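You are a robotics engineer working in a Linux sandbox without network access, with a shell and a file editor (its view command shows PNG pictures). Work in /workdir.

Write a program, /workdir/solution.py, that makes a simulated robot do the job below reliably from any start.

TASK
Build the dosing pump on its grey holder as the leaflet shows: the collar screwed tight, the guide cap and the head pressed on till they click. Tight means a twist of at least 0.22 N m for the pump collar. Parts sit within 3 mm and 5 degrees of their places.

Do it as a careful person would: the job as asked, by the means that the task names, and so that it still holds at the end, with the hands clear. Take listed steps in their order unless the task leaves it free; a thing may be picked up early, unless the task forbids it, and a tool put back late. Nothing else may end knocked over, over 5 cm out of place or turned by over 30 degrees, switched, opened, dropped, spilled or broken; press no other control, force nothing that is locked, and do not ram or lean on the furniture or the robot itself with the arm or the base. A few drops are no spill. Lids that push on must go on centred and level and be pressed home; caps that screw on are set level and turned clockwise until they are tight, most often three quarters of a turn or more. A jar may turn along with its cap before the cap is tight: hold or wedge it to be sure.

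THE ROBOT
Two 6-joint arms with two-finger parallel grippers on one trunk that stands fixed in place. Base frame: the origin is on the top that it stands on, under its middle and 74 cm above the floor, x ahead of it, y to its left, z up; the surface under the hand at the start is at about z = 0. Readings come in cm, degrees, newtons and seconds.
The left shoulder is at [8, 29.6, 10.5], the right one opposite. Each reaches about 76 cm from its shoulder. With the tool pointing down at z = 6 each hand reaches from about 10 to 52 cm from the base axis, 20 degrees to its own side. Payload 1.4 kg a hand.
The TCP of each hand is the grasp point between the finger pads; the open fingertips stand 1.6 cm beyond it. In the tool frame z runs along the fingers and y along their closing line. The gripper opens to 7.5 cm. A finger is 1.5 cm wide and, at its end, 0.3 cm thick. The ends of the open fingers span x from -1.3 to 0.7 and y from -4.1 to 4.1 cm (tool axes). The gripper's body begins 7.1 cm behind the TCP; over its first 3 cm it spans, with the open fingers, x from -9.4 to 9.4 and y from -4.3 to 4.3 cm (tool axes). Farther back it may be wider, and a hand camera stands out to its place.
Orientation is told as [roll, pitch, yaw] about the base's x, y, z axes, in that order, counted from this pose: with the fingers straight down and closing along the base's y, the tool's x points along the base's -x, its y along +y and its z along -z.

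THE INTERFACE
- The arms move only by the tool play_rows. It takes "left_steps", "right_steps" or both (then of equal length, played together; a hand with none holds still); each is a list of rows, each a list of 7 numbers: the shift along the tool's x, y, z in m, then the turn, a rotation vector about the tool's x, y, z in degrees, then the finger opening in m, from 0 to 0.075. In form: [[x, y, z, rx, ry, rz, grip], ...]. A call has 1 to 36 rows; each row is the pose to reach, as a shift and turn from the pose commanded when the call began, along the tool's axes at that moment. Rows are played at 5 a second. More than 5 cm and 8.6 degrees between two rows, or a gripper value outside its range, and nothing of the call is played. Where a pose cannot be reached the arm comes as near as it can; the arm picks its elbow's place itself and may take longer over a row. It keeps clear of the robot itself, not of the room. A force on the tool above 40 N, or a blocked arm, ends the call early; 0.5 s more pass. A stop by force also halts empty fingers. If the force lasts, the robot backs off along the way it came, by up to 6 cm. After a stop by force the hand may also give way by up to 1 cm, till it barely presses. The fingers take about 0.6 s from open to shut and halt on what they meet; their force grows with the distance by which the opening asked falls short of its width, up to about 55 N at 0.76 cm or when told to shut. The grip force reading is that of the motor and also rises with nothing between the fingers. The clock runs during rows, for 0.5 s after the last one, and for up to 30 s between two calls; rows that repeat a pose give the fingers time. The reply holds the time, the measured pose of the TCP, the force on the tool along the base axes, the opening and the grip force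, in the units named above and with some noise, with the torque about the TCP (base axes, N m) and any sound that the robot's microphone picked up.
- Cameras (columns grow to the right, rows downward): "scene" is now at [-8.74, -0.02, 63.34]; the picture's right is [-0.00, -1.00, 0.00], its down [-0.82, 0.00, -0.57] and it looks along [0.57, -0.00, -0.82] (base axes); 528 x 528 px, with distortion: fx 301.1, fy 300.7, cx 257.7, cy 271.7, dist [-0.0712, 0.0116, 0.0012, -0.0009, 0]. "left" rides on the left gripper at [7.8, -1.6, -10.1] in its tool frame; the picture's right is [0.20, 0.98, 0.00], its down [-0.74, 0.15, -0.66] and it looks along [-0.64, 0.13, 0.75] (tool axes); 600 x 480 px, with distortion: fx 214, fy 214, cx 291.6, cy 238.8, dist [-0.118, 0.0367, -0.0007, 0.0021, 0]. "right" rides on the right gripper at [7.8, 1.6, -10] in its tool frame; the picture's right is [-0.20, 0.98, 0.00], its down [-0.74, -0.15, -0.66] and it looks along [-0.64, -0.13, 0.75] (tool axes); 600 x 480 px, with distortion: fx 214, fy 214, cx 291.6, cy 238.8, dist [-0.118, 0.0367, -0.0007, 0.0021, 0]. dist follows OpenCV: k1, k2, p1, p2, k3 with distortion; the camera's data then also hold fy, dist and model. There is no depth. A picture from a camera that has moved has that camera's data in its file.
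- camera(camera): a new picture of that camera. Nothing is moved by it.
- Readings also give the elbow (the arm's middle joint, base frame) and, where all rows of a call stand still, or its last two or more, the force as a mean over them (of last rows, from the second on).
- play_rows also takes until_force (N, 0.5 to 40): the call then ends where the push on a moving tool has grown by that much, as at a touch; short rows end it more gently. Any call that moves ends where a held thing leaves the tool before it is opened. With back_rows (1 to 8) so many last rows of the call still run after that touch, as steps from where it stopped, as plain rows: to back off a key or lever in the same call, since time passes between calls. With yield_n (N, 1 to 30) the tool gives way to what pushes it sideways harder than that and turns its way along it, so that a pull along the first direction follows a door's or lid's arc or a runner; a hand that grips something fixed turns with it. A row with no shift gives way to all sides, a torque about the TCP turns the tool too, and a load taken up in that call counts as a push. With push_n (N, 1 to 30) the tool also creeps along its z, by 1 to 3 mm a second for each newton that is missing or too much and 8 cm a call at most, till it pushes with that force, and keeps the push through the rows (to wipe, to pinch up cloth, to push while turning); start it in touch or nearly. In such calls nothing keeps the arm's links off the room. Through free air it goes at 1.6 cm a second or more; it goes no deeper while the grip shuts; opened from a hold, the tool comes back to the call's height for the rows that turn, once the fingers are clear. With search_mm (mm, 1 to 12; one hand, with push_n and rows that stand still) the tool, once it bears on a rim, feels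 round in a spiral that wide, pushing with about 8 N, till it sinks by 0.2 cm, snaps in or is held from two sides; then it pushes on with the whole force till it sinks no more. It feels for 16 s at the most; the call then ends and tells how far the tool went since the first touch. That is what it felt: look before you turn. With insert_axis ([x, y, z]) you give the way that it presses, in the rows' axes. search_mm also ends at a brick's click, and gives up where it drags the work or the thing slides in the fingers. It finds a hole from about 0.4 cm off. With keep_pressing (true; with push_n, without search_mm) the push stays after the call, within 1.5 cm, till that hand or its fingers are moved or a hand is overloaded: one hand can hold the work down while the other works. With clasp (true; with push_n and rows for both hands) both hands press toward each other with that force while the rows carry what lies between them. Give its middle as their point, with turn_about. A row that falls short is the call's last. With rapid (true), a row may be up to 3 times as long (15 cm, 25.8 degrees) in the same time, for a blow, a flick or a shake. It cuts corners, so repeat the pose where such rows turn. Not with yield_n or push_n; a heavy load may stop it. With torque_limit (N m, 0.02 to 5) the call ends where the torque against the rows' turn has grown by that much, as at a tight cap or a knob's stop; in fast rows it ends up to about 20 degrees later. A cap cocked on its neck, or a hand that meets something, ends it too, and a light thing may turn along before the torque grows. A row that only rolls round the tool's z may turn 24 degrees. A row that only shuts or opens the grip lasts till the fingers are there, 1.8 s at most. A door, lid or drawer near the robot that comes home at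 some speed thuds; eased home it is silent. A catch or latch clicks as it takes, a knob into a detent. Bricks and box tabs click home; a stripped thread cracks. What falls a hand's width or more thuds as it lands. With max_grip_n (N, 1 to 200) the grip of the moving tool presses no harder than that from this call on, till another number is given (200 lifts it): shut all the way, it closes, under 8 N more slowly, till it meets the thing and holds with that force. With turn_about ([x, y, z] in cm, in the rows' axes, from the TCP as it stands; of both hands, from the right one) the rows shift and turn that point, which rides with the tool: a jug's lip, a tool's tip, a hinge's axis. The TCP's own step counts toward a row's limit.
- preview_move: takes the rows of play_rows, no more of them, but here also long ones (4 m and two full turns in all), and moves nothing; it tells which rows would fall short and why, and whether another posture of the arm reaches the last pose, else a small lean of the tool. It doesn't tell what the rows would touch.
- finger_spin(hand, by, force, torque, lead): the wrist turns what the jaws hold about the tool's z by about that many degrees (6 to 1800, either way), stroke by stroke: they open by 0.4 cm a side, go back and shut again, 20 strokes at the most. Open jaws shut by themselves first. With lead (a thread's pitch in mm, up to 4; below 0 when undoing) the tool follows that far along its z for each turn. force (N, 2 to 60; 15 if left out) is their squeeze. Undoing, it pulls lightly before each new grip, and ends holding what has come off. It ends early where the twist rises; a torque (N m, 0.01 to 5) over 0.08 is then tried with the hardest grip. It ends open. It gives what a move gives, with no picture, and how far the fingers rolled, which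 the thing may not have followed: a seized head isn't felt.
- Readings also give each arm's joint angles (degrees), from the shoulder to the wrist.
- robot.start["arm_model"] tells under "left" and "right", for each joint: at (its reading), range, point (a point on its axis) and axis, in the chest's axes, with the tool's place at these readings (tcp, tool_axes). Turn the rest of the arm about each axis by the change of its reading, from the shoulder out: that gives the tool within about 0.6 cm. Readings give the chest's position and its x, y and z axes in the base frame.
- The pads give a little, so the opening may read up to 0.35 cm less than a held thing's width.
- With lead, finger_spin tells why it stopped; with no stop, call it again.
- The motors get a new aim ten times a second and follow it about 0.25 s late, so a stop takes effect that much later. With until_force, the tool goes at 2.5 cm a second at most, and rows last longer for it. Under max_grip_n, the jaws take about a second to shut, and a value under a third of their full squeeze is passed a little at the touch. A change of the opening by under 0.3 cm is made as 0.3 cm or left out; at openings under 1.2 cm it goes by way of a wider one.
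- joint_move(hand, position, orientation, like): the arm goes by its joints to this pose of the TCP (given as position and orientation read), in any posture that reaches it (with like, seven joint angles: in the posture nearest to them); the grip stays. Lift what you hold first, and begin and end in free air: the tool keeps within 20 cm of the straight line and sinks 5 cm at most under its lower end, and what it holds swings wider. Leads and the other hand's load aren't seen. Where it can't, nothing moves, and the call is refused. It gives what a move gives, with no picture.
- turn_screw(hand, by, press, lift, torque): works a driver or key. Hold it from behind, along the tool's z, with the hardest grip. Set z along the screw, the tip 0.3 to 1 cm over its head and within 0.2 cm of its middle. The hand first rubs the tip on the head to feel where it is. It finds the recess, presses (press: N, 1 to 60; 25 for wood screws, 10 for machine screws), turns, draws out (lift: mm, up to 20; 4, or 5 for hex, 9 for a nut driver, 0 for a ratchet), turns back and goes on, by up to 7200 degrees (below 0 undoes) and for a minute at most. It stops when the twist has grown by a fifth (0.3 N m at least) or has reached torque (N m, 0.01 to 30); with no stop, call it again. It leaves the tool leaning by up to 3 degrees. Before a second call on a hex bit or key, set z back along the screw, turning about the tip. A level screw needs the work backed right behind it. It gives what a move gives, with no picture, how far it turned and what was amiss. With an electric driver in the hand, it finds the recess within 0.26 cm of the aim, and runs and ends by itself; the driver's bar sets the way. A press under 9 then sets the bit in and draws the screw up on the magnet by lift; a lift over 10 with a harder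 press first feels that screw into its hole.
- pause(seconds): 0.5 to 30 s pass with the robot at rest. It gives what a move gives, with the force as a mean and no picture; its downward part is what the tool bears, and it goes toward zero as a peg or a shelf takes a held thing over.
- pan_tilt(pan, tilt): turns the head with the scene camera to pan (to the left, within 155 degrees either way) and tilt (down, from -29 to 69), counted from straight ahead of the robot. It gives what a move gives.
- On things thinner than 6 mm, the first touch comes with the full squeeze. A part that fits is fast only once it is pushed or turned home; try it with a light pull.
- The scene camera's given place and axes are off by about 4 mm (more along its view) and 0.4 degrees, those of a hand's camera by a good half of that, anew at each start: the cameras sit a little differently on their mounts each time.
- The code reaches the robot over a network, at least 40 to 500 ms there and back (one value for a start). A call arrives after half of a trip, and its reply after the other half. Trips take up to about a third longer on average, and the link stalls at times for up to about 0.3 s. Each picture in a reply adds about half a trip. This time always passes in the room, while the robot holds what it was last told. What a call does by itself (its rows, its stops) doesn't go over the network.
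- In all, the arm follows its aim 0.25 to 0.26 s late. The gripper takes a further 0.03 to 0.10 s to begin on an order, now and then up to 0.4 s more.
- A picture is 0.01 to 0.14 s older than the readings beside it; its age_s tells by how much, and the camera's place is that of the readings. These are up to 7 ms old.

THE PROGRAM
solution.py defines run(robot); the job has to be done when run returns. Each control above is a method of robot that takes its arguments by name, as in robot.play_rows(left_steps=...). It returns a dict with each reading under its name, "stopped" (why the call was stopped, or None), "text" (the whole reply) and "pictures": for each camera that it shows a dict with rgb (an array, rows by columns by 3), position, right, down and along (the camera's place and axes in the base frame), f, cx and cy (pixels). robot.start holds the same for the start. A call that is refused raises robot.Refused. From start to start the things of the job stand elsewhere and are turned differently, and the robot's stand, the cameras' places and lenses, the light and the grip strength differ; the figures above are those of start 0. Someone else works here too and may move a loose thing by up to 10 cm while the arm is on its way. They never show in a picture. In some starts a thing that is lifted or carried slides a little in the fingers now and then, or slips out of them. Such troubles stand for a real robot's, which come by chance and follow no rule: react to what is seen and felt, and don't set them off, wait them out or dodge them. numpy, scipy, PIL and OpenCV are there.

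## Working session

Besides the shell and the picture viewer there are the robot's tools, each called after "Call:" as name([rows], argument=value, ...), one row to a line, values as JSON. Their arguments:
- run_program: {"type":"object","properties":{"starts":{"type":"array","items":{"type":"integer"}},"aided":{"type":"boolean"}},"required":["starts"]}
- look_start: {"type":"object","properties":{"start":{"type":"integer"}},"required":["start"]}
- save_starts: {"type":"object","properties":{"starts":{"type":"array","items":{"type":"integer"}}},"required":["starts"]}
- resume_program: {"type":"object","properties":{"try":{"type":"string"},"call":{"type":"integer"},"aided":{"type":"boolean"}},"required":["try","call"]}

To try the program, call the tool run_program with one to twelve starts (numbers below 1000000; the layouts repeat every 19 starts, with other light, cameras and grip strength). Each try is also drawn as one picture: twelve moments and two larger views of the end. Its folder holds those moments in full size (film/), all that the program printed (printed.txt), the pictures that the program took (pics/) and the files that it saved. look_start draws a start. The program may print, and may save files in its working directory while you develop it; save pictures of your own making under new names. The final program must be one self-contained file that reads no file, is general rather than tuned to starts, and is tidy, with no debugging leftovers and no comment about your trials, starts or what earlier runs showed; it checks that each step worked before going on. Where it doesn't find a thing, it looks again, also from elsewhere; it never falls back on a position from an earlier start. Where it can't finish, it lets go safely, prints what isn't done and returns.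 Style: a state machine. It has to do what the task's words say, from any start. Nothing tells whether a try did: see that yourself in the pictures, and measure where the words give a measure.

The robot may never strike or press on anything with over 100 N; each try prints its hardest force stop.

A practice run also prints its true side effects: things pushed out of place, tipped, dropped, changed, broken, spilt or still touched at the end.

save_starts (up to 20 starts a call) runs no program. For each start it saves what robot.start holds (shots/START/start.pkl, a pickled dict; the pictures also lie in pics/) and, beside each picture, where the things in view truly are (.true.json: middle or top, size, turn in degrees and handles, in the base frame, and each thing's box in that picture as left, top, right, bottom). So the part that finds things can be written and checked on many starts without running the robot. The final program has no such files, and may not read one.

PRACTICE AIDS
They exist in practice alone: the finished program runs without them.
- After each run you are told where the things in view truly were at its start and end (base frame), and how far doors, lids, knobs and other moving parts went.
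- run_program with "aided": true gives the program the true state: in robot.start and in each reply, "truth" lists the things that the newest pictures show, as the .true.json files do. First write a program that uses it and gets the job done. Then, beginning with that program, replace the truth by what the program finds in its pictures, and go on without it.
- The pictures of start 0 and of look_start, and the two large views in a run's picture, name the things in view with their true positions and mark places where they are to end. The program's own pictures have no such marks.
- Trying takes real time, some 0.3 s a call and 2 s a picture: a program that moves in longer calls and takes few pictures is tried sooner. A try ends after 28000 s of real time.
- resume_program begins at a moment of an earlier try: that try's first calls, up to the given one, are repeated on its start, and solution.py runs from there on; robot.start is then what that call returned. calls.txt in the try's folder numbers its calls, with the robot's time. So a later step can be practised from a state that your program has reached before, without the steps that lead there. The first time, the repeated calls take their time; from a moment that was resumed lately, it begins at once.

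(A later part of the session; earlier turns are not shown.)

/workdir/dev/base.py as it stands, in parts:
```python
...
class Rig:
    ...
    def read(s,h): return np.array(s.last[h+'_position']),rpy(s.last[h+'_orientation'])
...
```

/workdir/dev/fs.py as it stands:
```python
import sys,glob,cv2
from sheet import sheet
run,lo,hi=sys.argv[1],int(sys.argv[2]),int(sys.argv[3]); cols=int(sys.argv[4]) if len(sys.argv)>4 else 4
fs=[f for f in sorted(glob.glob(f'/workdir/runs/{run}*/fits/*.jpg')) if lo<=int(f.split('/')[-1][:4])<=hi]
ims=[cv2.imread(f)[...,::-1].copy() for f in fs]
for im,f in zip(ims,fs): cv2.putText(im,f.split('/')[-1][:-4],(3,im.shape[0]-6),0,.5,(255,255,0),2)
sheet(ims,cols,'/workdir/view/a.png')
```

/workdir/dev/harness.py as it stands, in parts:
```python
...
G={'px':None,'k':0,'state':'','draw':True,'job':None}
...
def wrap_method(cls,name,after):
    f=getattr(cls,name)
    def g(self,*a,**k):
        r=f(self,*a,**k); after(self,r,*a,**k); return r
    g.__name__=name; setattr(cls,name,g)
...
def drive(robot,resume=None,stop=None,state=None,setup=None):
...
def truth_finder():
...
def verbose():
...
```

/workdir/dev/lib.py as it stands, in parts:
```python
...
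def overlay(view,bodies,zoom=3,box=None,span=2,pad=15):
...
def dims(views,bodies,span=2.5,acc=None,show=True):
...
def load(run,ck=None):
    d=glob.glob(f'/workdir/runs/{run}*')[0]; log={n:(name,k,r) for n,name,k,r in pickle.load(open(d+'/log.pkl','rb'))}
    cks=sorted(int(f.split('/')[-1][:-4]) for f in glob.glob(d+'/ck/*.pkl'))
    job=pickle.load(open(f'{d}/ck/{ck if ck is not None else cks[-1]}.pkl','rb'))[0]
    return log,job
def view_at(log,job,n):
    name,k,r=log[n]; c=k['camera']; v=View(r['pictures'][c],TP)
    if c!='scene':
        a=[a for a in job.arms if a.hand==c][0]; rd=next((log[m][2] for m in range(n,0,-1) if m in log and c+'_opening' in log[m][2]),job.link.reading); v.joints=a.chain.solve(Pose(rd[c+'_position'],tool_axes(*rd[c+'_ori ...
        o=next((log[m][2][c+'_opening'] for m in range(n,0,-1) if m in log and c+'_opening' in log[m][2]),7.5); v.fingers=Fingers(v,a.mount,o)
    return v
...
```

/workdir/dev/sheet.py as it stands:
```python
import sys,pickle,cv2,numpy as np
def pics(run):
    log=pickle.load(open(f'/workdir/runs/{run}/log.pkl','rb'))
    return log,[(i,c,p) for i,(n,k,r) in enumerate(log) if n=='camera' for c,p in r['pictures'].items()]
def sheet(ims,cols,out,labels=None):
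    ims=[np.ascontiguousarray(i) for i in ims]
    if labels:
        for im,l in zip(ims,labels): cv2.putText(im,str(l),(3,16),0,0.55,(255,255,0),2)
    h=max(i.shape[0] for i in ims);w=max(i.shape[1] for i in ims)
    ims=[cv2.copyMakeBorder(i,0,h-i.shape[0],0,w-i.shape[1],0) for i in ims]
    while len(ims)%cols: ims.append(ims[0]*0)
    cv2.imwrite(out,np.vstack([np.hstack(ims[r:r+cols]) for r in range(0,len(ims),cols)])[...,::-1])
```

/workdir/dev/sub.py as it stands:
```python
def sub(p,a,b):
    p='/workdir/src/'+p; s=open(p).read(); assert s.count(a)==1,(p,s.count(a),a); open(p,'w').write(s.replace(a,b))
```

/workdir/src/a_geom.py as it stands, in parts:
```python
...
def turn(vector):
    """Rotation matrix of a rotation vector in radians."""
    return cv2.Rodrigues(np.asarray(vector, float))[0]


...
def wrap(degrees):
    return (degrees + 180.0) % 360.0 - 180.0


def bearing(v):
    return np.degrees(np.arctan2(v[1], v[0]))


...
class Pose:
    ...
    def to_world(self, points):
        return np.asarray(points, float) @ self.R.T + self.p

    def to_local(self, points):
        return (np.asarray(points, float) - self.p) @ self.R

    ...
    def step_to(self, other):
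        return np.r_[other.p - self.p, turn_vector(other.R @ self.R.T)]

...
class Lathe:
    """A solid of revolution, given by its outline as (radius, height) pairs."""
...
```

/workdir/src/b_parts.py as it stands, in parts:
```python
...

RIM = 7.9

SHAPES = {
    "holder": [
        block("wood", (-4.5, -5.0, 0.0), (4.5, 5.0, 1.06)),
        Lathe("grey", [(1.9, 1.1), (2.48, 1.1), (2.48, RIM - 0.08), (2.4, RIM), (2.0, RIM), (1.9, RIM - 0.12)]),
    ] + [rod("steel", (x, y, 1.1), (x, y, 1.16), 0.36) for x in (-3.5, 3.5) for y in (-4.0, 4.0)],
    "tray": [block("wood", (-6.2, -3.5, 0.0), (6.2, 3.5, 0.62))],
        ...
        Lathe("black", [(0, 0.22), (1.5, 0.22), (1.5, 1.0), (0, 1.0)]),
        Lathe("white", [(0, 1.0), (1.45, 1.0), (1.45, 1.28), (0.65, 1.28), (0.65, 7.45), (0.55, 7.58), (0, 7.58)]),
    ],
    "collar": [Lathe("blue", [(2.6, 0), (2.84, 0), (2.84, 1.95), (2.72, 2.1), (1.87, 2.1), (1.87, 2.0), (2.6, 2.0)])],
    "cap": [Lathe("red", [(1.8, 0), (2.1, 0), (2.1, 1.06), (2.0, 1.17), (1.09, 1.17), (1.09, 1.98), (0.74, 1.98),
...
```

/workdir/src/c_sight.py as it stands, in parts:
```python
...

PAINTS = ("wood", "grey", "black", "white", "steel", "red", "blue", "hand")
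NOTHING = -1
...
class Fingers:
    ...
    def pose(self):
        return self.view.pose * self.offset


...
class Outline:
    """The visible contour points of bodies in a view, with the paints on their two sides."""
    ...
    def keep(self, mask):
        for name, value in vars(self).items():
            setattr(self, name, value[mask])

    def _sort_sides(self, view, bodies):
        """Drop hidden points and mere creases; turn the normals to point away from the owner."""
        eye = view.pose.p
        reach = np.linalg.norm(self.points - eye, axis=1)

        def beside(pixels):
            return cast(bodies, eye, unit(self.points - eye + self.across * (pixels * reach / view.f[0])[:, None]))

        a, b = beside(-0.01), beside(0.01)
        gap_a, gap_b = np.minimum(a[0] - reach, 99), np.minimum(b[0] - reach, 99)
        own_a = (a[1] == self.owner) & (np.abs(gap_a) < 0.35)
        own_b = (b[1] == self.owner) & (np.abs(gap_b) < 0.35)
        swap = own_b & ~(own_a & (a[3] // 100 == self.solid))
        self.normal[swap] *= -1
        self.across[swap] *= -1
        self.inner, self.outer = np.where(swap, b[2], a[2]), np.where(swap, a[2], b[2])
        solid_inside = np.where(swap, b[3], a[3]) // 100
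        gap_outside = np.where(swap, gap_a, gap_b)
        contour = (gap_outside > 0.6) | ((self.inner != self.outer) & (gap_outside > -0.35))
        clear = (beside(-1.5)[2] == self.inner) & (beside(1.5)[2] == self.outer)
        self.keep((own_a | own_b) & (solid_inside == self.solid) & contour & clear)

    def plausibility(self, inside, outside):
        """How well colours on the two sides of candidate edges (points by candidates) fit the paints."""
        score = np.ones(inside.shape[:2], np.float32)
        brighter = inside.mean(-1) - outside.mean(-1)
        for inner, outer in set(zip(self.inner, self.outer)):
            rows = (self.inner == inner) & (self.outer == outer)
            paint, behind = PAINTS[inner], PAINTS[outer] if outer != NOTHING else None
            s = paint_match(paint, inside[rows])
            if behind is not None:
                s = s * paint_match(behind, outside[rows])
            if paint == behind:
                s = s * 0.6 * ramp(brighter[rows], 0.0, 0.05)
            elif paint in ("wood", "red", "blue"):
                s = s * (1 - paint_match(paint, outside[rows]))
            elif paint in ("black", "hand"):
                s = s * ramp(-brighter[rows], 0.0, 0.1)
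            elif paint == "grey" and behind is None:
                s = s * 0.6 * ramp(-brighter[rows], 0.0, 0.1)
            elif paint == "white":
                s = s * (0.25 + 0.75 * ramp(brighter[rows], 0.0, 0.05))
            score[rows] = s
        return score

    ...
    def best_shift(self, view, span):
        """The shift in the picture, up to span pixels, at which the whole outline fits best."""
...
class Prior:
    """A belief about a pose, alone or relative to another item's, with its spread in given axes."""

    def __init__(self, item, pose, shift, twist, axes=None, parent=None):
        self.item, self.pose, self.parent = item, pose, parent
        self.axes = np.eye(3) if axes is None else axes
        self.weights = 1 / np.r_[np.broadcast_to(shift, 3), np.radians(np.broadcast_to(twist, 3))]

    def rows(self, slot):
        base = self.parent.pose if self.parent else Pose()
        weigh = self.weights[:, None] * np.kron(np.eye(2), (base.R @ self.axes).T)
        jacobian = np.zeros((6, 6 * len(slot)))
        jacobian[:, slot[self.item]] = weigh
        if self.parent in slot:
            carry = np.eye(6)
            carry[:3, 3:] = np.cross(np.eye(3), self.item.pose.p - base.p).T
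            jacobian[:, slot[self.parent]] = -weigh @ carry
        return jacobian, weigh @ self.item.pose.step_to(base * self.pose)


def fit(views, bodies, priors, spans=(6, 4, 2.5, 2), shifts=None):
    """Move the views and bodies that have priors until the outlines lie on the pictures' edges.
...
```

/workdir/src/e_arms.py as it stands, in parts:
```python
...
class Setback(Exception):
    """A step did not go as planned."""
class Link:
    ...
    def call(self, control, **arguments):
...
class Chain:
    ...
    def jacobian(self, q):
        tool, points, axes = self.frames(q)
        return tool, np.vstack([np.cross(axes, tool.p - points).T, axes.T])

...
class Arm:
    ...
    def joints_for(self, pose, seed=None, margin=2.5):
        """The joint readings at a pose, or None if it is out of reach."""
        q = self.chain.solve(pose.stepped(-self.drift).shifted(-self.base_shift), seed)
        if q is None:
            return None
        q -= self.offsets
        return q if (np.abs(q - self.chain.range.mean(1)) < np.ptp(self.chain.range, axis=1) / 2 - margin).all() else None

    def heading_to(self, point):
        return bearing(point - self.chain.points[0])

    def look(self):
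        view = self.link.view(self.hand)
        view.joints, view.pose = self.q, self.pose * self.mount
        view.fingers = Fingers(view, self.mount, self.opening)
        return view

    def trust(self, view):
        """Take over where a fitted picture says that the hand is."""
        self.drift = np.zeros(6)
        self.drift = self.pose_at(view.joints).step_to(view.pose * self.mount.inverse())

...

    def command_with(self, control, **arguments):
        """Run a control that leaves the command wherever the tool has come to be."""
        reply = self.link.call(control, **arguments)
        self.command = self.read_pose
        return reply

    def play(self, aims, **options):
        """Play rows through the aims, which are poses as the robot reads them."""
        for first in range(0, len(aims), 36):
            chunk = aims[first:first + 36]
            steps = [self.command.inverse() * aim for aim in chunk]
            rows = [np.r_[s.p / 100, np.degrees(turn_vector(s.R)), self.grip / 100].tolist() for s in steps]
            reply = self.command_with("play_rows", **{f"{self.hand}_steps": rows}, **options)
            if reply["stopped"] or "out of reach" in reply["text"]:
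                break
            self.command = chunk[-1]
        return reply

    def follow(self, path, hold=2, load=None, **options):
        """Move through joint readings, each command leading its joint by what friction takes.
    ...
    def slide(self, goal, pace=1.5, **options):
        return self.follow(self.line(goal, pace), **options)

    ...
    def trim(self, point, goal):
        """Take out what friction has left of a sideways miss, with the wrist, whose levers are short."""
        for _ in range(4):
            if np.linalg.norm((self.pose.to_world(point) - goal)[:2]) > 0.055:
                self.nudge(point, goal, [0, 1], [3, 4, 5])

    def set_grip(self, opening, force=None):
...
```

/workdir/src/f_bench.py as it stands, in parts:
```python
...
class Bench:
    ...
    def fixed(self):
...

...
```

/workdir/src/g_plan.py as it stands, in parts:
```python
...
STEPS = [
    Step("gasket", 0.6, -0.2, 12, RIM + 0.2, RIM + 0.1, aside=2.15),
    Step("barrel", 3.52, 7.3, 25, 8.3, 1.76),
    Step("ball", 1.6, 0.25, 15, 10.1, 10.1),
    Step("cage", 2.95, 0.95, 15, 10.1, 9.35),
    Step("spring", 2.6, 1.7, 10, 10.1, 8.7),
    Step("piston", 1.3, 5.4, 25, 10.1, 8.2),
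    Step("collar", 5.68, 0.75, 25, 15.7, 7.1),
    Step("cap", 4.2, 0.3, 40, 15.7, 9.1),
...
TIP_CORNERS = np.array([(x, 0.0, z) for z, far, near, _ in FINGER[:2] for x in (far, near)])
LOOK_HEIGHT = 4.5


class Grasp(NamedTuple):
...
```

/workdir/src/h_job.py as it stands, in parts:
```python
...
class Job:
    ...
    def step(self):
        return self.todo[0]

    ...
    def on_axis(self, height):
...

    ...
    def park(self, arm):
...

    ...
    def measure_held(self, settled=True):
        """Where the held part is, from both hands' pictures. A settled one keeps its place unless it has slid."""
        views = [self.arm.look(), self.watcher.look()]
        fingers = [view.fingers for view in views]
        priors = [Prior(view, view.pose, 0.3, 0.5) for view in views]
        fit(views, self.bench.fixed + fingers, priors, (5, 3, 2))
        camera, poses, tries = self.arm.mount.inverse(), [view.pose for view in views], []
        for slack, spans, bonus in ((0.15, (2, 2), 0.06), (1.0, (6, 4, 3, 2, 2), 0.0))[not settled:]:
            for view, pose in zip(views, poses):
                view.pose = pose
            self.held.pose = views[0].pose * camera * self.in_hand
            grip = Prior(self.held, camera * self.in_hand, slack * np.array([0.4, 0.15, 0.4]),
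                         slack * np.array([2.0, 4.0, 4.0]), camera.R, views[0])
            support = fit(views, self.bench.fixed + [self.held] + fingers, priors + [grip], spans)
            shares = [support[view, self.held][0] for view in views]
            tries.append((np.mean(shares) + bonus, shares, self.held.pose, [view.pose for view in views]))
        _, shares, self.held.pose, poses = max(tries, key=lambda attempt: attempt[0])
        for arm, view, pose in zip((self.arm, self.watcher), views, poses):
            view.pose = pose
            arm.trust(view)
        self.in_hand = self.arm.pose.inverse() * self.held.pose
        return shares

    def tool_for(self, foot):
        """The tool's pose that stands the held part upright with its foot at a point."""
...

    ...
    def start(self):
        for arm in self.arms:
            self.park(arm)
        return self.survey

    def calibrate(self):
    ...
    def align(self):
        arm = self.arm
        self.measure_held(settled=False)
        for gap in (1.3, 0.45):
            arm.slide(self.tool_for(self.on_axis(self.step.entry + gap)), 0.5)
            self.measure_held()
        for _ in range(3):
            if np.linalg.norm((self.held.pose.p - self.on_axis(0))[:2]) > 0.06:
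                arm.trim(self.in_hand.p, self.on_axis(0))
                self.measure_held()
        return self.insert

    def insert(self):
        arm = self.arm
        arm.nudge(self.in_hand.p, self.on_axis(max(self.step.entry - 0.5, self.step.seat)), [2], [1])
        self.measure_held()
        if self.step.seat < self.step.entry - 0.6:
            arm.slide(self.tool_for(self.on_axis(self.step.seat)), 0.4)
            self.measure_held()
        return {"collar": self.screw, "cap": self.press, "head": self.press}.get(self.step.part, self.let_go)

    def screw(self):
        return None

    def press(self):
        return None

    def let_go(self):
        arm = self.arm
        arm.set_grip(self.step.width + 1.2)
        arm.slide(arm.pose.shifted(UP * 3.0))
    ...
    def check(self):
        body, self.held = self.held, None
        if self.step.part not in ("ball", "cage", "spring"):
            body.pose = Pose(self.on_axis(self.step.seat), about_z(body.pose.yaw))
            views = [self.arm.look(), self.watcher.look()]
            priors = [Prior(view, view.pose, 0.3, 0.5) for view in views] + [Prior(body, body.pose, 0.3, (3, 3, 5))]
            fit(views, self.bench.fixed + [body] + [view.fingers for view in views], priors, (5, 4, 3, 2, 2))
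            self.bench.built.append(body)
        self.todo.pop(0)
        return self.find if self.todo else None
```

View /workdir/view/a.png

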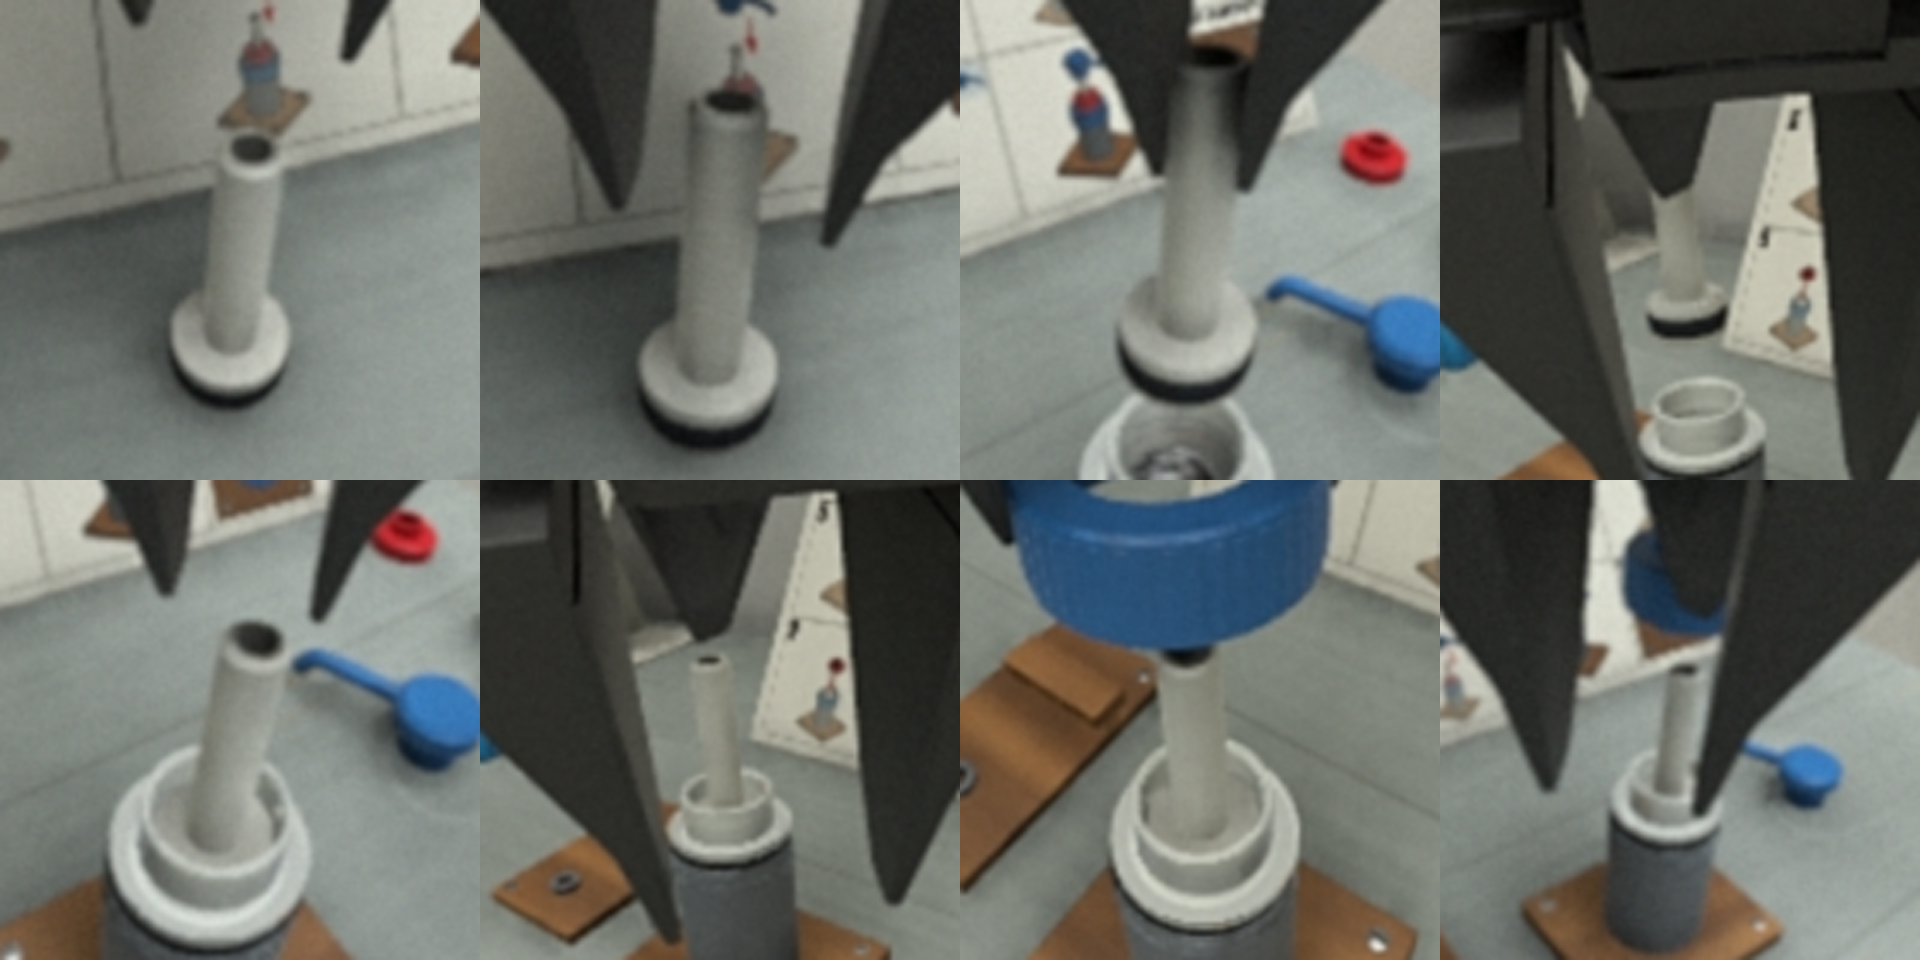

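```bash
cd /workdir/dev
python - <<'E'
from sub import sub
sub('b_parts.py','''(0.55, 7.58), (0, 7.58)]),
''','''(0.55, 7.58), (0, 7.58)]),
        rod("black", (0, 0, 7.57), (0, 0, 7.59), 0.43),
''')
sub('c_sight.py','''    """A belief about a pose, alone or relative to another item's, with its spread in given axes."""

    def __init__(self, item, pose, shift, twist, axes=None, parent=None):
        self.item, self.pose, self.parent = item, pose, parent
''','''    """A belief about a pose, alone or relative to another item's, with its spread in given axes.

    The spread of the shift is that of the pivot, a point in the item's own frame.
    """

    def __init__(self, item, pose, shift, twist, axes=None, parent=None, pivot=(0, 0, 0)):
        self.item, self.pose, self.parent, self.pivot = item, pose, parent, Pose(pivot)
''')
sub('c_sight.py','''        jacobian = np.zeros((6, 6 * len(slot)))
        jacobian[:, slot[self.item]] = weigh
        if self.parent in slot:
            carry = np.eye(6)
            carry[:3, 3:] = np.cross(np.eye(3), self.item.pose.p - base.p).T
            jacobian[:, slot[self.parent]] = -weigh @ carry
        return jacobian, weigh @ self.item.pose.step_to(base * self.pose)
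''','''        jacobian, now = np.zeros((6, 6 * len(slot))), self.item.pose * self.pivot
        for item, sign in ((self.item, 1), (self.parent, -1)):
            if item in slot:
                carry = np.eye(6)
                carry[:3, 3:] = np.cross(np.eye(3), now.p - item.pose.p).T
                jacobian[:, slot[item]] = sign * weigh @ carry
        return jacobian, weigh @ now.step_to(base * self.pose * self.pivot)
''')
sub('h_job.py','''            grip = Prior(self.held, camera * self.in_hand, slack * np.array([0.4, 0.15, 0.4]),
                         slack * np.array([2.0, 4.0, 4.0]), camera.R, views[0])''','''            grip = Prior(self.held, camera * self.in_hand, slack * np.array([0.25, 0.1, 0.4]),
                         slack * np.array([1.0, 4.0, 4.0]), camera.R, views[0], self.in_hand.to_local(PINCH))''')
E
cat > t10.py <<'E'
from lib import *
log,job=load('014',268)
P=[b for b in job.bench.built if b.name=='piston'][0]; P.solids=SHAPES['piston']
ims=[]
for pair in ((235,236),(252,253)):
    vs=[view_at(log,job,n) for n in pair]; F=[v.fingers for v in vs]
    pr=[Prior(v,v.pose,.3,.5) for v in vs]
    P.pose=Pose(job.on_axis(7.9))
    fit(vs,job.bench.fixed[:-1]+F,pr,(5,3,2))
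    sup=fit(vs,job.bench.fixed+F,pr+[Prior(P,P.pose,(.05,.05,.4),(4,4,1),pivot=UP*.6)],(6,5,4,3,2,2))
    print(P.pose.p-job.on_axis(0),P.pose.to_world(UP*7.58)-job.on_axis(0),P.pose.tilt,[sup[v,P] for v in vs])
    dims(vs,[P]+F)
    ims+=[overlay(v,[P]+F,480) for v in vs]
sheet(ims,4,'/workdir/view/a.png')
E
python t10.py
```

```text
[0.02 0.01 7.89] [-0.34 -0.17 15.46] 3.0096474734988123 [(np.float64(0.3469387755102041), 49), (np.float64(0.5), 30)]
piston 1 circ 1.45 1.28 24 dr,dz [-0.02  0.01] sd [0.06 0.11]
piston 1 side 0.65 -1 78 dr,dz [0.01 0.  ] sd [0.02 0.18]
[0.06 0.06 7.73] [-0.96 -0.68 15.21] 9.543294029999558 [(np.float64(0.45652173913043476), 46), (np.float64(0.2857142857142857), 14)]
piston 1 circ 1.45 1.28 13 dr,dz [-0.    0.02] sd [0.07 0.17]
piston 1 side 0.65 -1 56 dr,dz [0.02 0.  ] sd [0.02 0.18]
```

View /workdir/view/a.png

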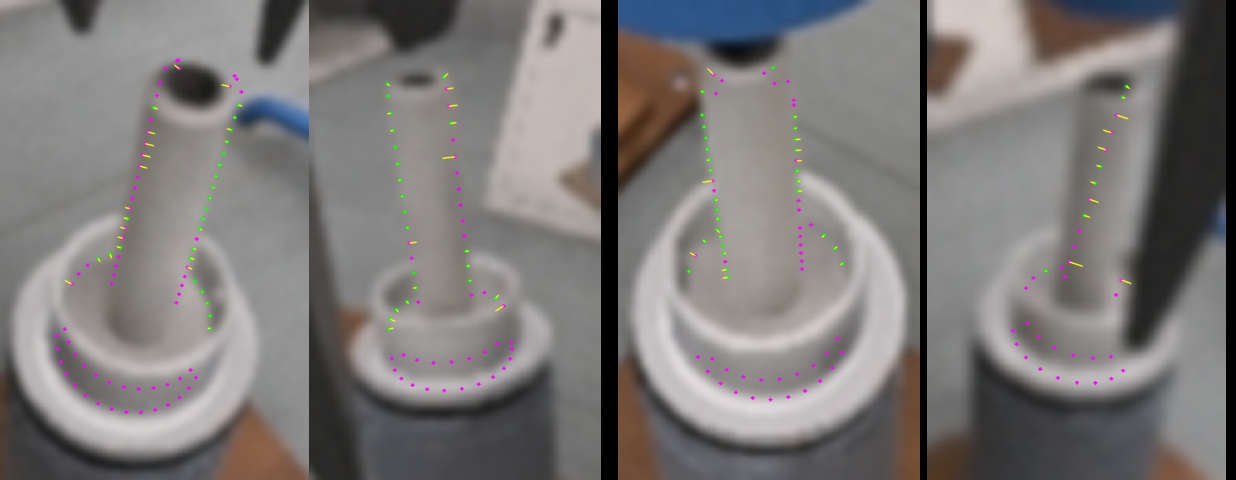

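```bash
cd /workdir/dev; python - <<'E'
from sub import sub
sub('b_parts.py','''        Lathe("white", [(0, 1.0), (1.45, 1.0), (1.45, 1.28), (0.65, 1.28), (0.65, 7.45), (0.55, 7.58), (0, 7.58)]),
        rod("black", (0, 0, 7.57), (0, 0, 7.59), 0.43),
''','''        rod("white", (0, 0, 1.0), (0, 0, 1.28), 1.45),
        rod("pale", (0, 0, 1.28), (0, 0, STEM), 0.65),
        rod("black", (0, 0, STEM), (0, 0, STEM + 0.005), 0.43),
''')
sub('b_parts.py','RIM = 7.9\n','RIM = 7.9\nSTEM = 7.58\n')
sub('c_sight.py','''"white", "steel"''','''"white", "pale", "steel"''')
sub('c_sight.py','''            elif paint == "white":
''','''            elif paint == "pale":
                s = s * 0.0
            elif paint == "white":
''')
sub('c_sight.py','''        self.keep((own_a | own_b) & (solid_inside == self.solid) & contour & clear)''','''        self.keep((own_a | own_b) & (solid_inside == self.solid) & contour & clear & (self.inner != PAINTS.index("pale")))''')
sub('c_sight.py','''            elif paint == "pale":
                s = s * 0.0
''','')
E
sed -i 's/dims(vs,\[P\]+F)/dims(vs,job.bench.fixed+F,show=False)/; s/overlay(v,\[P\]+F,480)/overlay(v,job.bench.fixed[2:]+F,480)/' t10.py; python t10.py; cp ../view/a.png ../view/b.png;  python fs.py 014 163 198 4; python -c "
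import cv2;im=cv2.imread('/workdir/view/a.png');cv2.imwrite('/workdir/view/a.png',im[:840,:2520])"
```

```text
[ 0.04 -0.01  7.98] [-0.45  0.12 15.54] 3.7875527129707414 [(np.float64(0.9375), 16), (np.float64(0.0), 6)]
[0.02 0.01 7.64] [-0.2  -0.1  15.22] 1.815318724652829 [(np.float64(0.6428571428571429), 14), (np.float64(0.8333333333333334), 6)]
```

View /workdir/view/b.png

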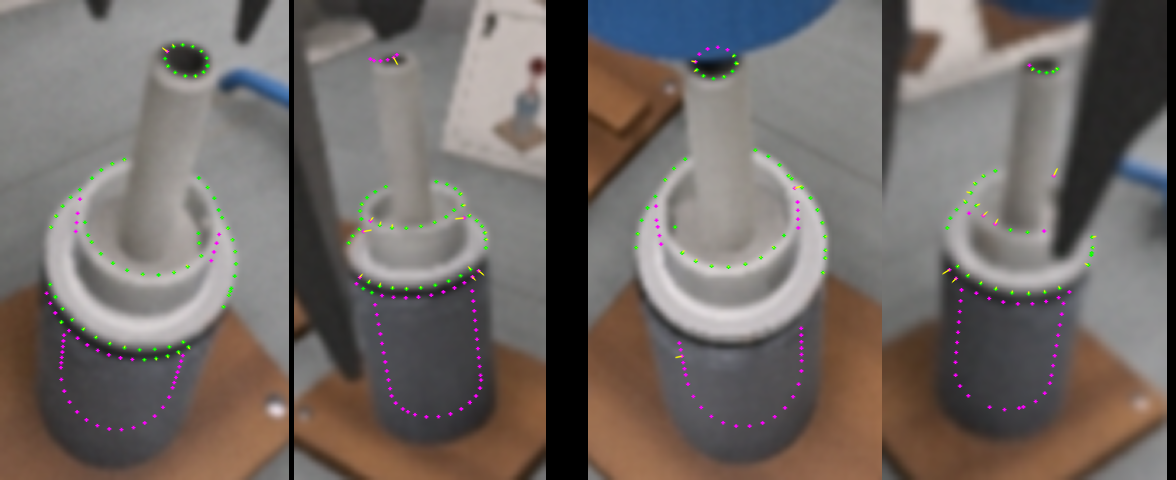

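View /workdir/view/a.png

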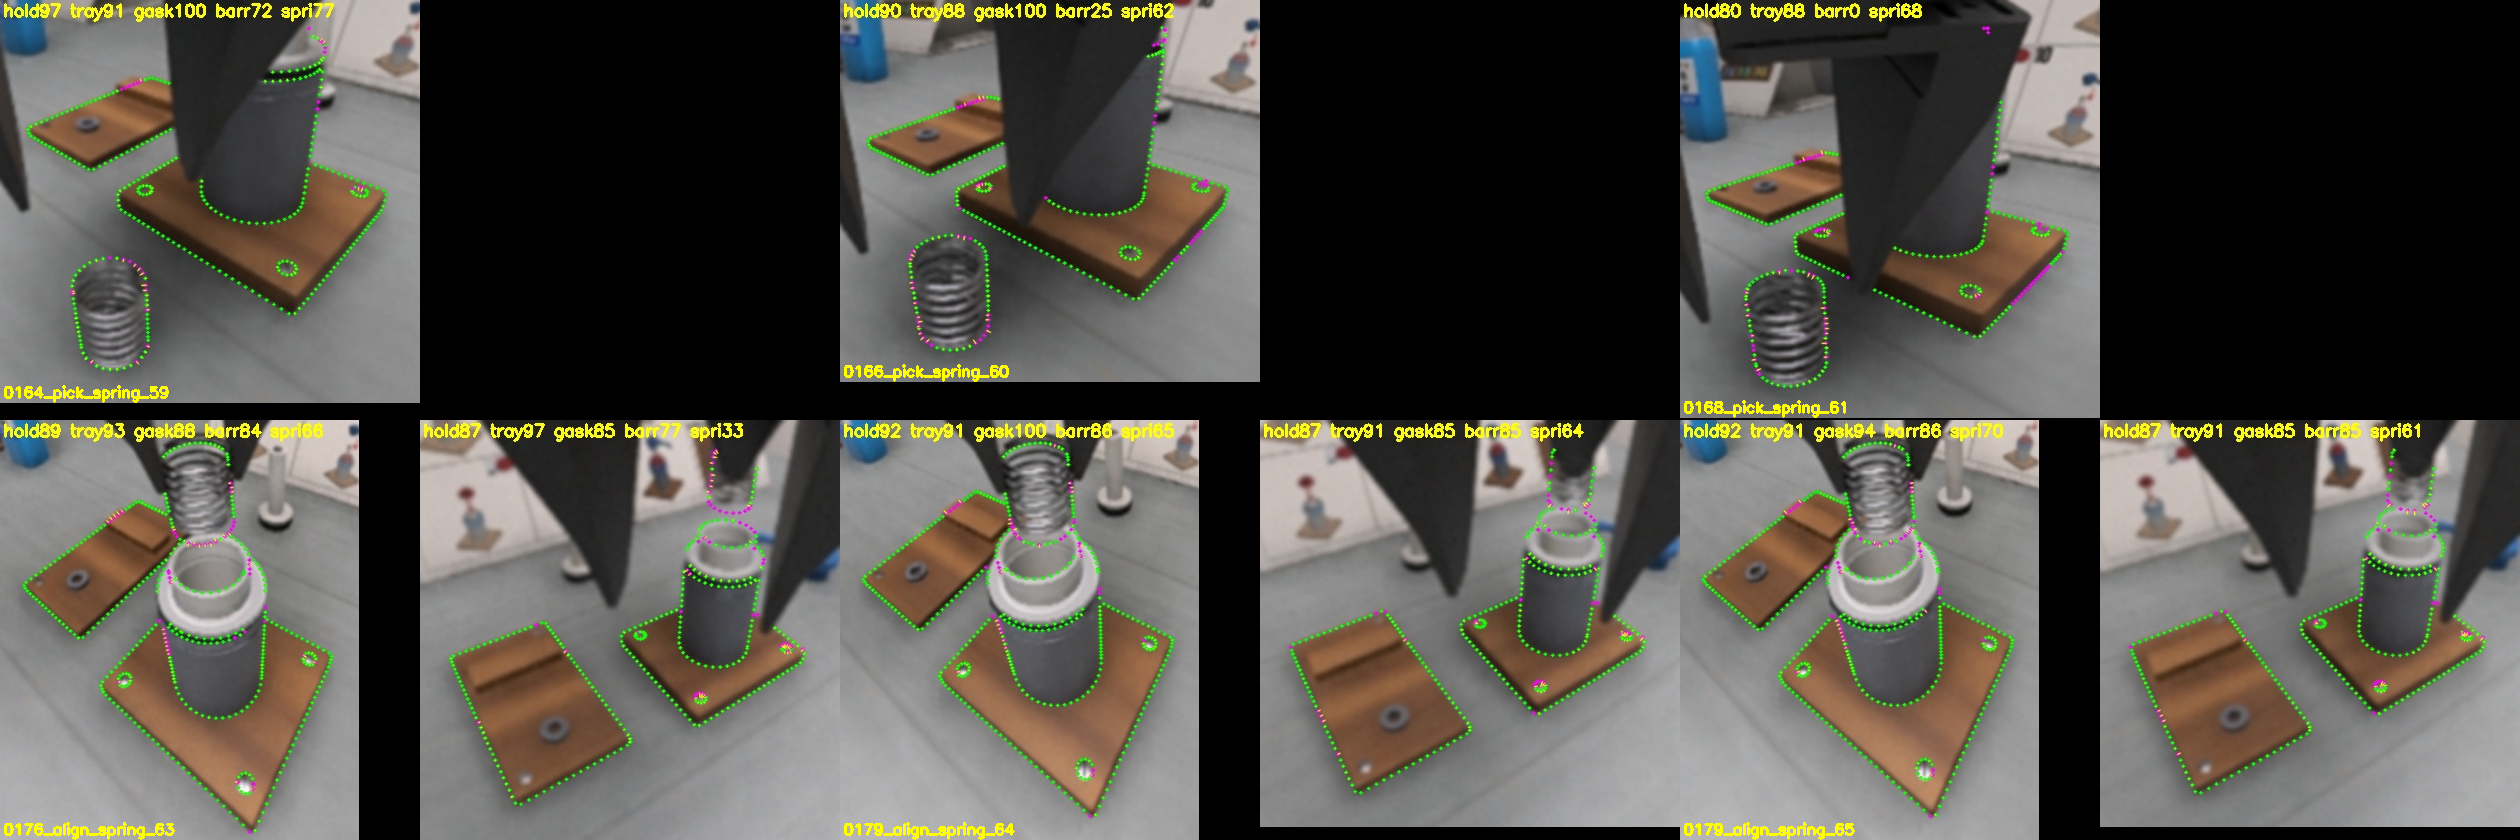

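```bash
cd /workdir/dev; python - <<'E'
from sub import sub
sub('h_job.py','''        return {"collar": self.screw, "cap": self.press, "head": self.press}.get(self.step.part, self.let_go)

    def screw(self):
        return None

    def press(self):
        return None
''','''        return self.press if self.step.part in ("cap", "head") else self.let_go

    def press(self):
        arm = self.arm
        for force in range(4, 37, 3):
            goal = self.tool_for(self.on_axis((arm.pose * self.in_hand).p[2]))
            reply = arm.follow([arm.joints_for(goal, arm.q, margin=0)], hold=3, load=-UP * force)
            if "click" in reply["text"]:
                arm.follow([arm.q])
                self.measure_held()
                return self.let_go
        raise Setback("no click")

    def collar_pose(self, swing, sunk=0.0):
        heading = self.arm.heading_to(self.on_axis(0)) + swing
        foot = self.on_axis(self.bench.built[-1].pose.p[2] - sunk)
        return self.grasp._replace(heading=heading, lean=SCREW_LEAN).pose(self.step, foot)

    @property
    def swing(self):
        return wrap(bearing(-self.arm.pose.R[:, 0]) - self.arm.heading_to(self.on_axis(0)))

    def stroke(self, end, pace, lead=0.0, **options):
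        """Turn the hand about the pump's axis, sinking by lead for each turn."""
        arm, start, path = self.arm, self.swing, [self.arm.q]
        for swing in np.linspace(start, end, int(abs(end - start) / pace) + 2)[1:]:
            path.append(arm.joints_for(self.collar_pose(swing, lead * (start - swing) / 360), path[-1], margin=0))
        return arm.follow(path[1:], **options)

    @property
    def twist(self):
        return self.link.reading[f"{self.arm.hand}_ft_torque"][2]

    def screw(self):
        arm, collar = self.arm, self.bench.built[-1]
        self.park(self.watcher)
        arm.set_grip(7.2)
        arm.slide(self.collar_pose(self.swing))
        self.stroke(STROKE, 7.0)
        view = arm.look()
        priors = [Prior(view, view.pose, 0.3, 0.5), Prior(collar, collar.pose, (0.1, 0.1, 0.5), (2, 2, 1))]
        fit([view], self.bench.fixed + [view.fingers], priors, (5, 3, 2, 2))
        arm.trust(view)
        arm.slide(self.collar_pose(STROKE), 0.5)
        arm.set_grip(0, 14)
        reply = self.stroke(-STROKE, 5.5, THREAD_PITCH, torque_limit=0.3)
        if reply["stopped"]:
            return self.tighten
        self.free_twist = self.twist
        return self.screw

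    def tighten(self):
        start = self.swing
        for extra in np.arange(2.0, 16.0, 1.5):
            self.stroke(start - extra, 5.0, hold=3)
            print("twist", self.swing - start, self.twist, self.free_twist)
            if self.twist - self.free_twist > 0.32:
                break
        self.arm.follow([self.arm.q])
        self.arm.set_grip(7.2)
        self.stroke(0, 7.0)
        self.todo.pop(0)
        return self.find
''')
sub('h_job.py','''        self.todo.pop(0)
        return self.find if self.todo else None''','''        if self.step.part == "collar":
            return self.screw
        self.todo.pop(0)
        return self.find if self.todo else None''')
sub('g_plan.py','LOOK_HEIGHT = 4.5\n','LOOK_HEIGHT = 4.5\nSCREW_LEAN, STROKE, THREAD_PITCH = 15.0, 85.0, 0.38\n')
sub('g_plan.py','15.7, 7.1)','15.7, 7.45)')
sub('h_job.py','''        for slack, spans, bonus in ((0.15, (2, 2), 0.06), (1.0, (6, 4, 3, 2, 2), 0.0))[not settled:]:''','''        kept = (0.15, (2, 2), 0.06) if settled else (0.4, (3, 2, 2), 0.06)
        for slack, spans, bonus in (kept, (1.0, (6, 4, 3, 2, 2), 0.0)):''')
sub('h_job.py','''        self.measure_held(settled=False)
        for gap in (1.3, 0.45):
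            arm.slide(self.tool_for(self.on_axis(self.step.entry + gap)), 0.5)
            self.measure_held()
        for _ in range(3):
            if np.linalg.norm((self.held.pose.p - self.on_axis(0))[:2]) > 0.06:
                arm.trim(self.in_hand.p, self.on_axis(0))
                self.measure_held()
        return self.insert
''','''        self.measure_held(settled=False)
        mouth = self.sight_stem() if self.step.part in ("cap", "head") else self.on_axis(0)
        for gap in (1.3, 0.45):
            arm.slide(self.tool_for(np.r_[mouth[:2], self.step.entry + gap]), 0.5)
            self.measure_held()
        for _ in range(3):
            if np.linalg.norm((self.held.pose.p - mouth)[:2]) > 0.06:
                arm.trim(self.in_hand.p, mouth)
                self.measure_held()
        return self.insert

    def sight_stem(self):
        """Where the top of the piston's stem is; it has some play."""
        piston = next(body for body in self.bench.built if body.name == "piston")
        piston.pose = Pose(self.on_axis(7.85))
        views = [arm.look() for arm in self.arms]
        bodies = self.bench.fixed + [self.held] + [view.fingers for view in views]
        shifts = {}
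        for view in views:
            outline = Outline(view, bodies, 1.5)
            outline.keep(outline.points[:, 2] > 15)
            outline.keep(outline.owner == bodies.index(piston))
            if len(outline.uv) > 4:
                shifts[view, piston] = outline.best_shift(view, 10)
        support = fit(views, bodies, [Prior(piston, piston.pose, (0.03, 0.03, 0.25), (3, 3, 1), pivot=UP)], (2, 2), shifts)
        print("stem", piston.pose.to_world(UP * STEM) - self.on_axis(0), [support[view, piston] for view in views], shifts.values())
        return piston.pose.to_world(UP * STEM)
''')
E
cat > ../solution.py <<'E'
import sys
sys.path.insert(0,'/workdir/dev')
from harness import *
def setup(j):
    j.todo=lib.STEPS[len(lib.STEPS)-len(j.todo):]
    for b in j.bench.built: b.solids=SHAPES[b.name]
def run(robot):
    truth_finder(); verbose()
    wrap_method(lib.Arm,'follow',lambda s,r,*a,**k:k.get('load') is not None and print('   load',k['load'][2],(s.pose*G['job'].in_hand).p-G['job'].on_axis(0),round((s.pose*G['job'].in_hand).tilt,1),r[s.hand+'_force'],r[s.hand+'_ft_torque']))
    drive(robot,resume=('014',268),state='let_go',setup=setup)
E
```

```text
(no output)
```

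Call:
resume_program(try="014_start4", call=268, aided=true)

```text
start 4: the program ran to its end; ended at 570 s after 63 calls; force stops 0; side effects: none; picture: runs/018_start4/film.png
truly, at the start (base frame, cm): gasket middle [38.7, 12.5, 1.9], turned -90.0 degrees; pump barrel middle [21.9, 5.8, 4.2], turned -36.0 degrees; valve ball middle [42.7, 17.9, 0.8], turned 176.0 degrees; ball cage middle [49.9, 21.1, 0.9], turned 158.0 degrees; pump spring middle [23.1, -0.9, 1.5], turned 117.0 degrees; piston middle [47.1, 3.7, 3.8], turned 70.0 degrees; pump collar middle [36.8, -25.5, 1.1], turned 90.0 degrees; guide cap middle [47.3, -26.0, 1.0], turned 104.0 degrees; pump head middle [37.9, -13.9, 1.5], turned 24.0 degrees; blue dish soap bottle middle [41.0, 35.0, 6.9], turned -83.0 degrees; green screw cap middle [30.5, 36.0, 1.8], turned -90.0 degrees; blue nozzle middle [27.5, 42.0, 0.9], turned -90.0 degrees; yellow nozzle middle [28.5, 48.0, 0.9], turned -90.0 degrees; leaflet middle [62.0, -5.0, 13.3], turned -91.0 degrees; green dust cover middle [27.5, 55.0, 1.3], turned -90.0 degrees; leaflet middle [61.9, 59.0, 13.3], turned -90.0 degrees
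truly, at the end (base frame, cm): pump barrel middle [33.0, -0.1, 6.0], turned -28.0 degrees; piston middle [33.0, -0.1, 11.6], turned 54.0 degrees; pump collar middle [33.0, 0.0, 7.9], turned 123.0 degrees; guide cap middle [47.3, -26.0, 1.0], turned 104.0 degrees; pump head middle [37.9, -13.9, 1.5], turned 24.0 degrees; leaflet middle [62.0, -5.0, 13.3], turned -91.0 degrees; green screw cap middle [30.5, 36.0, 1.8], turned -90.0 degrees; blue dish soap bottle middle [41.0, 35.0, 6.9], turned -83.0 degrees; blue nozzle middle [27.5, 42.0, 0.9], turned -90.0 degrees; yellow nozzle middle [28.5, 48.0, 0.9], turned -90.0 degrees; green dust cover middle [27.5, 55.0, 1.3], turned -90.0 degrees
llar
  grip (6.88,) 6.86 0.1
     slide err [ 0.04 -0.04 -0.2 ]
== 270 t=419.3 cpu=1 check_collar
== 272 t=419.3 cpu=2 screw_collar
  grip (7.2,) 7.18 0.1
     slide err [-0.07  0.13 -0.03]
     slide err [ 0.   -0.02  0.12]
  grip (0, 14) 5.64 13.8
== 280 t=443.1 cpu=2 screw_collar
  grip (7.2,) 7.24 0.2
     slide err [-0.15 -0.05 -0.08]
     slide err [-0.03  0.18 -0.21]
  grip (0, 14) 5.62 15.4
== 287 t=464.9 cpu=3 screw_collar
  grip (7.2,) 7.21 0.0
     slide err [ 0.07  0.07 -0.1 ]
     slide err [0.11 0.14 0.12]
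  grip (0, 14) 5.65 12.6
== 294 t=486.6 cpu=3 screw_collar
  grip (7.2,) 7.24 0.0
     slide err [-0.04  0.   -0.22]
     slide err [-0.02  0.02 -0.09]
  grip (0, 14) 5.65 11.3
== 301 t=508.3 cpu=4 screw_collar
  grip (7.2,) 7.25 0.1
     slide err [0.04 0.1  0.06]
     slide err [-0.01  0.08 -0.15]
  grip (0, 14) 5.62 8.8
   [308 play_rows] stopped in row 12 (right hand): the torque grew by the amount asked; the commanded pose is now the measured one ['stopped in row 12 (right hand): the torque grew by the amount asked; the commanded pose is now the measured one']
== 308 t=525.8 cpu=4 tighten_collar
twist 1.391868629353013 -0.03 0.07
twist 1.1940575612366047 0.17 0.07
twist 0.8919352609372027 0.36 0.07
twist -0.10419019607735436 0.49 0.07
  grip (7.2,) 7.24 0.0
== 315 t=537.5 cpu=4 find_cap
== 317 t=542.1 cpu=5 approach_cap
  grasp right [ 5.52 22.    6.4   0.  ] radial 6
== 318 t=546.1 cpu=5 pick_cap
  part [ 46.66 -26.04  -0.  ] sup 0.85 toolerr [2.41 0.81 4.4 ] true [47.3, -26.0, 1.0] tilt 0 z [0.0, 2.0]
     slide err [1.81 0.57 0.11]
  part [ 46.64 -26.18   0.  ] sup 0.85 toolerr [1.85 0.72 2.08] true [47.3, -26.0, 1.0] tilt 0 z [0.0, 2.0]
     slide err [1.74 0.61 0.37]
  part [ 46.54 -26.23   0.  ] sup 0.92 toolerr [1.85 0.68 1.04] true [47.3, -26.0, 1.0] tilt 0 z [0.0, 2.0]
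     slide err [1.74 0.61 0.34]
     nudge err [1.02 0.27]
     nudge err [1.18 0.16]
     nudge err [1.29 0.27]
     nudge err [1.46 0.27]
  part [ 46.68 -26.05  -0.  ] sup 0.92 toolerr [1.35 0.1  2.31] true [47.3, -26.0, 1.0] tilt 0 z [0.0, 2.0]
  grip (0, 40) 0.0 33.5
     slide err [1.84 0.53 2.13]
Traceback (most recent call last):
  File "/workdir/dev/harness.py", line 53, in drive
    nxt=job.advance(getattr(job,name)) if hasattr(job,'advance') else getattr(job,name)()
                                                                      ~~~~~~~~~~~~~~~~~^^
  File "/workdir/src/h_job.py", line 165, in pick
    raise Setback("missed")
lib.Setback: missed
```

```bash
cd /workdir; grep -v "slide err\|nudge err" runs/018_start4/printed.txt | cut -c1-230 | head -90
```

```text
== 268 t=414.8 cpu=1 let_go_collar
  grip (6.88,) 6.86 0.1
== 270 t=419.3 cpu=1 check_collar
== 272 t=419.3 cpu=2 screw_collar
  grip (7.2,) 7.18 0.1
  grip (0, 14) 5.64 13.8
== 280 t=443.1 cpu=2 screw_collar
  grip (7.2,) 7.24 0.2
  grip (0, 14) 5.62 15.4
== 287 t=464.9 cpu=3 screw_collar
  grip (7.2,) 7.21 0.0
  grip (0, 14) 5.65 12.6
== 294 t=486.6 cpu=3 screw_collar
  grip (7.2,) 7.24 0.0
  grip (0, 14) 5.65 11.3
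== 301 t=508.3 cpu=4 screw_collar
  grip (7.2,) 7.25 0.1
  grip (0, 14) 5.62 8.8
   [308 play_rows] stopped in row 12 (right hand): the torque grew by the amount asked; the commanded pose is now the measured one ['stopped in row 12 (right hand): the torque grew by the amount asked; the commanded pose is now th
== 308 t=525.8 cpu=4 tighten_collar
twist 1.391868629353013 -0.03 0.07
twist 1.1940575612366047 0.17 0.07
twist 0.8919352609372027 0.36 0.07
twist -0.10419019607735436 0.49 0.07
  grip (7.2,) 7.24 0.0
== 315 t=537.5 cpu=4 find_cap
== 317 t=542.1 cpu=5 approach_cap
  grasp right [ 5.52 22.    6.4   0.  ] radial 6
== 318 t=546.1 cpu=5 pick_cap
  part [ 46.66 -26.04  -0.  ] sup 0.85 toolerr [2.41 0.81 4.4 ] true [47.3, -26.0, 1.0] tilt 0 z [0.0, 2.0]
  part [ 46.64 -26.18   0.  ] sup 0.85 toolerr [1.85 0.72 2.08] true [47.3, -26.0, 1.0] tilt 0 z [0.0, 2.0]
  part [ 46.54 -26.23   0.  ] sup 0.92 toolerr [1.85 0.68 1.04] true [47.3, -26.0, 1.0] tilt 0 z [0.0, 2.0]
  part [ 46.68 -26.05  -0.  ] sup 0.92 toolerr [1.35 0.1  2.31] true [47.3, -26.0, 1.0] tilt 0 z [0.0, 2.0]
  grip (0, 40) 0.0 33.5
Traceback (most recent call last):
  File "/workdir/dev/harness.py", line 53, in drive
    nxt=job.advance(getattr(job,name)) if hasattr(job,'advance') else getattr(job,name)()
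                                                                      ~~~~~~~~~~~~~~~~~^^
  File "/workdir/src/h_job.py", line 165, in pick
    raise Setback("missed")
lib.Setback: missed
```

```bash
cd /workdir/dev; python - <<'E'
from sub import sub
sub('e_arms.py','''    def command_with(self, control, **arguments):
        """Run a control that leaves the command wherever the tool has come to be."""
        reply = self.link.call(control, **arguments)
        self.command = self.read_pose
        return reply
''','''    def anchor(self):
        """Command the pose that is read. Rows count from the command, which a stop leaves unknown."""
        self.command, reading = self.read_pose, self.link.reading
        self.link.call("joint_move", hand=self.hand, position=reading[f"{self.hand}_position"],
                       orientation=reading[f"{self.hand}_orientation"], like=reading[f"{self.hand}_joint angles"])
''')
sub('e_arms.py','''            reply = self.command_with("play_rows", **{f"{self.hand}_steps": rows}, **options)
            if reply["stopped"] or "out of reach" in reply["text"]:
                break
''','''            reply = self.link.call("play_rows", **{f"{self.hand}_steps": rows}, **options)
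            if reply["stopped"] or "out of reach" in reply["text"]:
                self.anchor()
                break
''')
sub('h_job.py','''        for arm in self.arms:
            self.park(arm)
        return self.survey''','''        for arm in self.arms:
            arm.anchor()
            self.park(arm)
        return self.survey''')
E
sed -i "s/resume=('014',268),state='let_go'/resume=('018',301)/" ../solution.py
```

```text
(no output)
```

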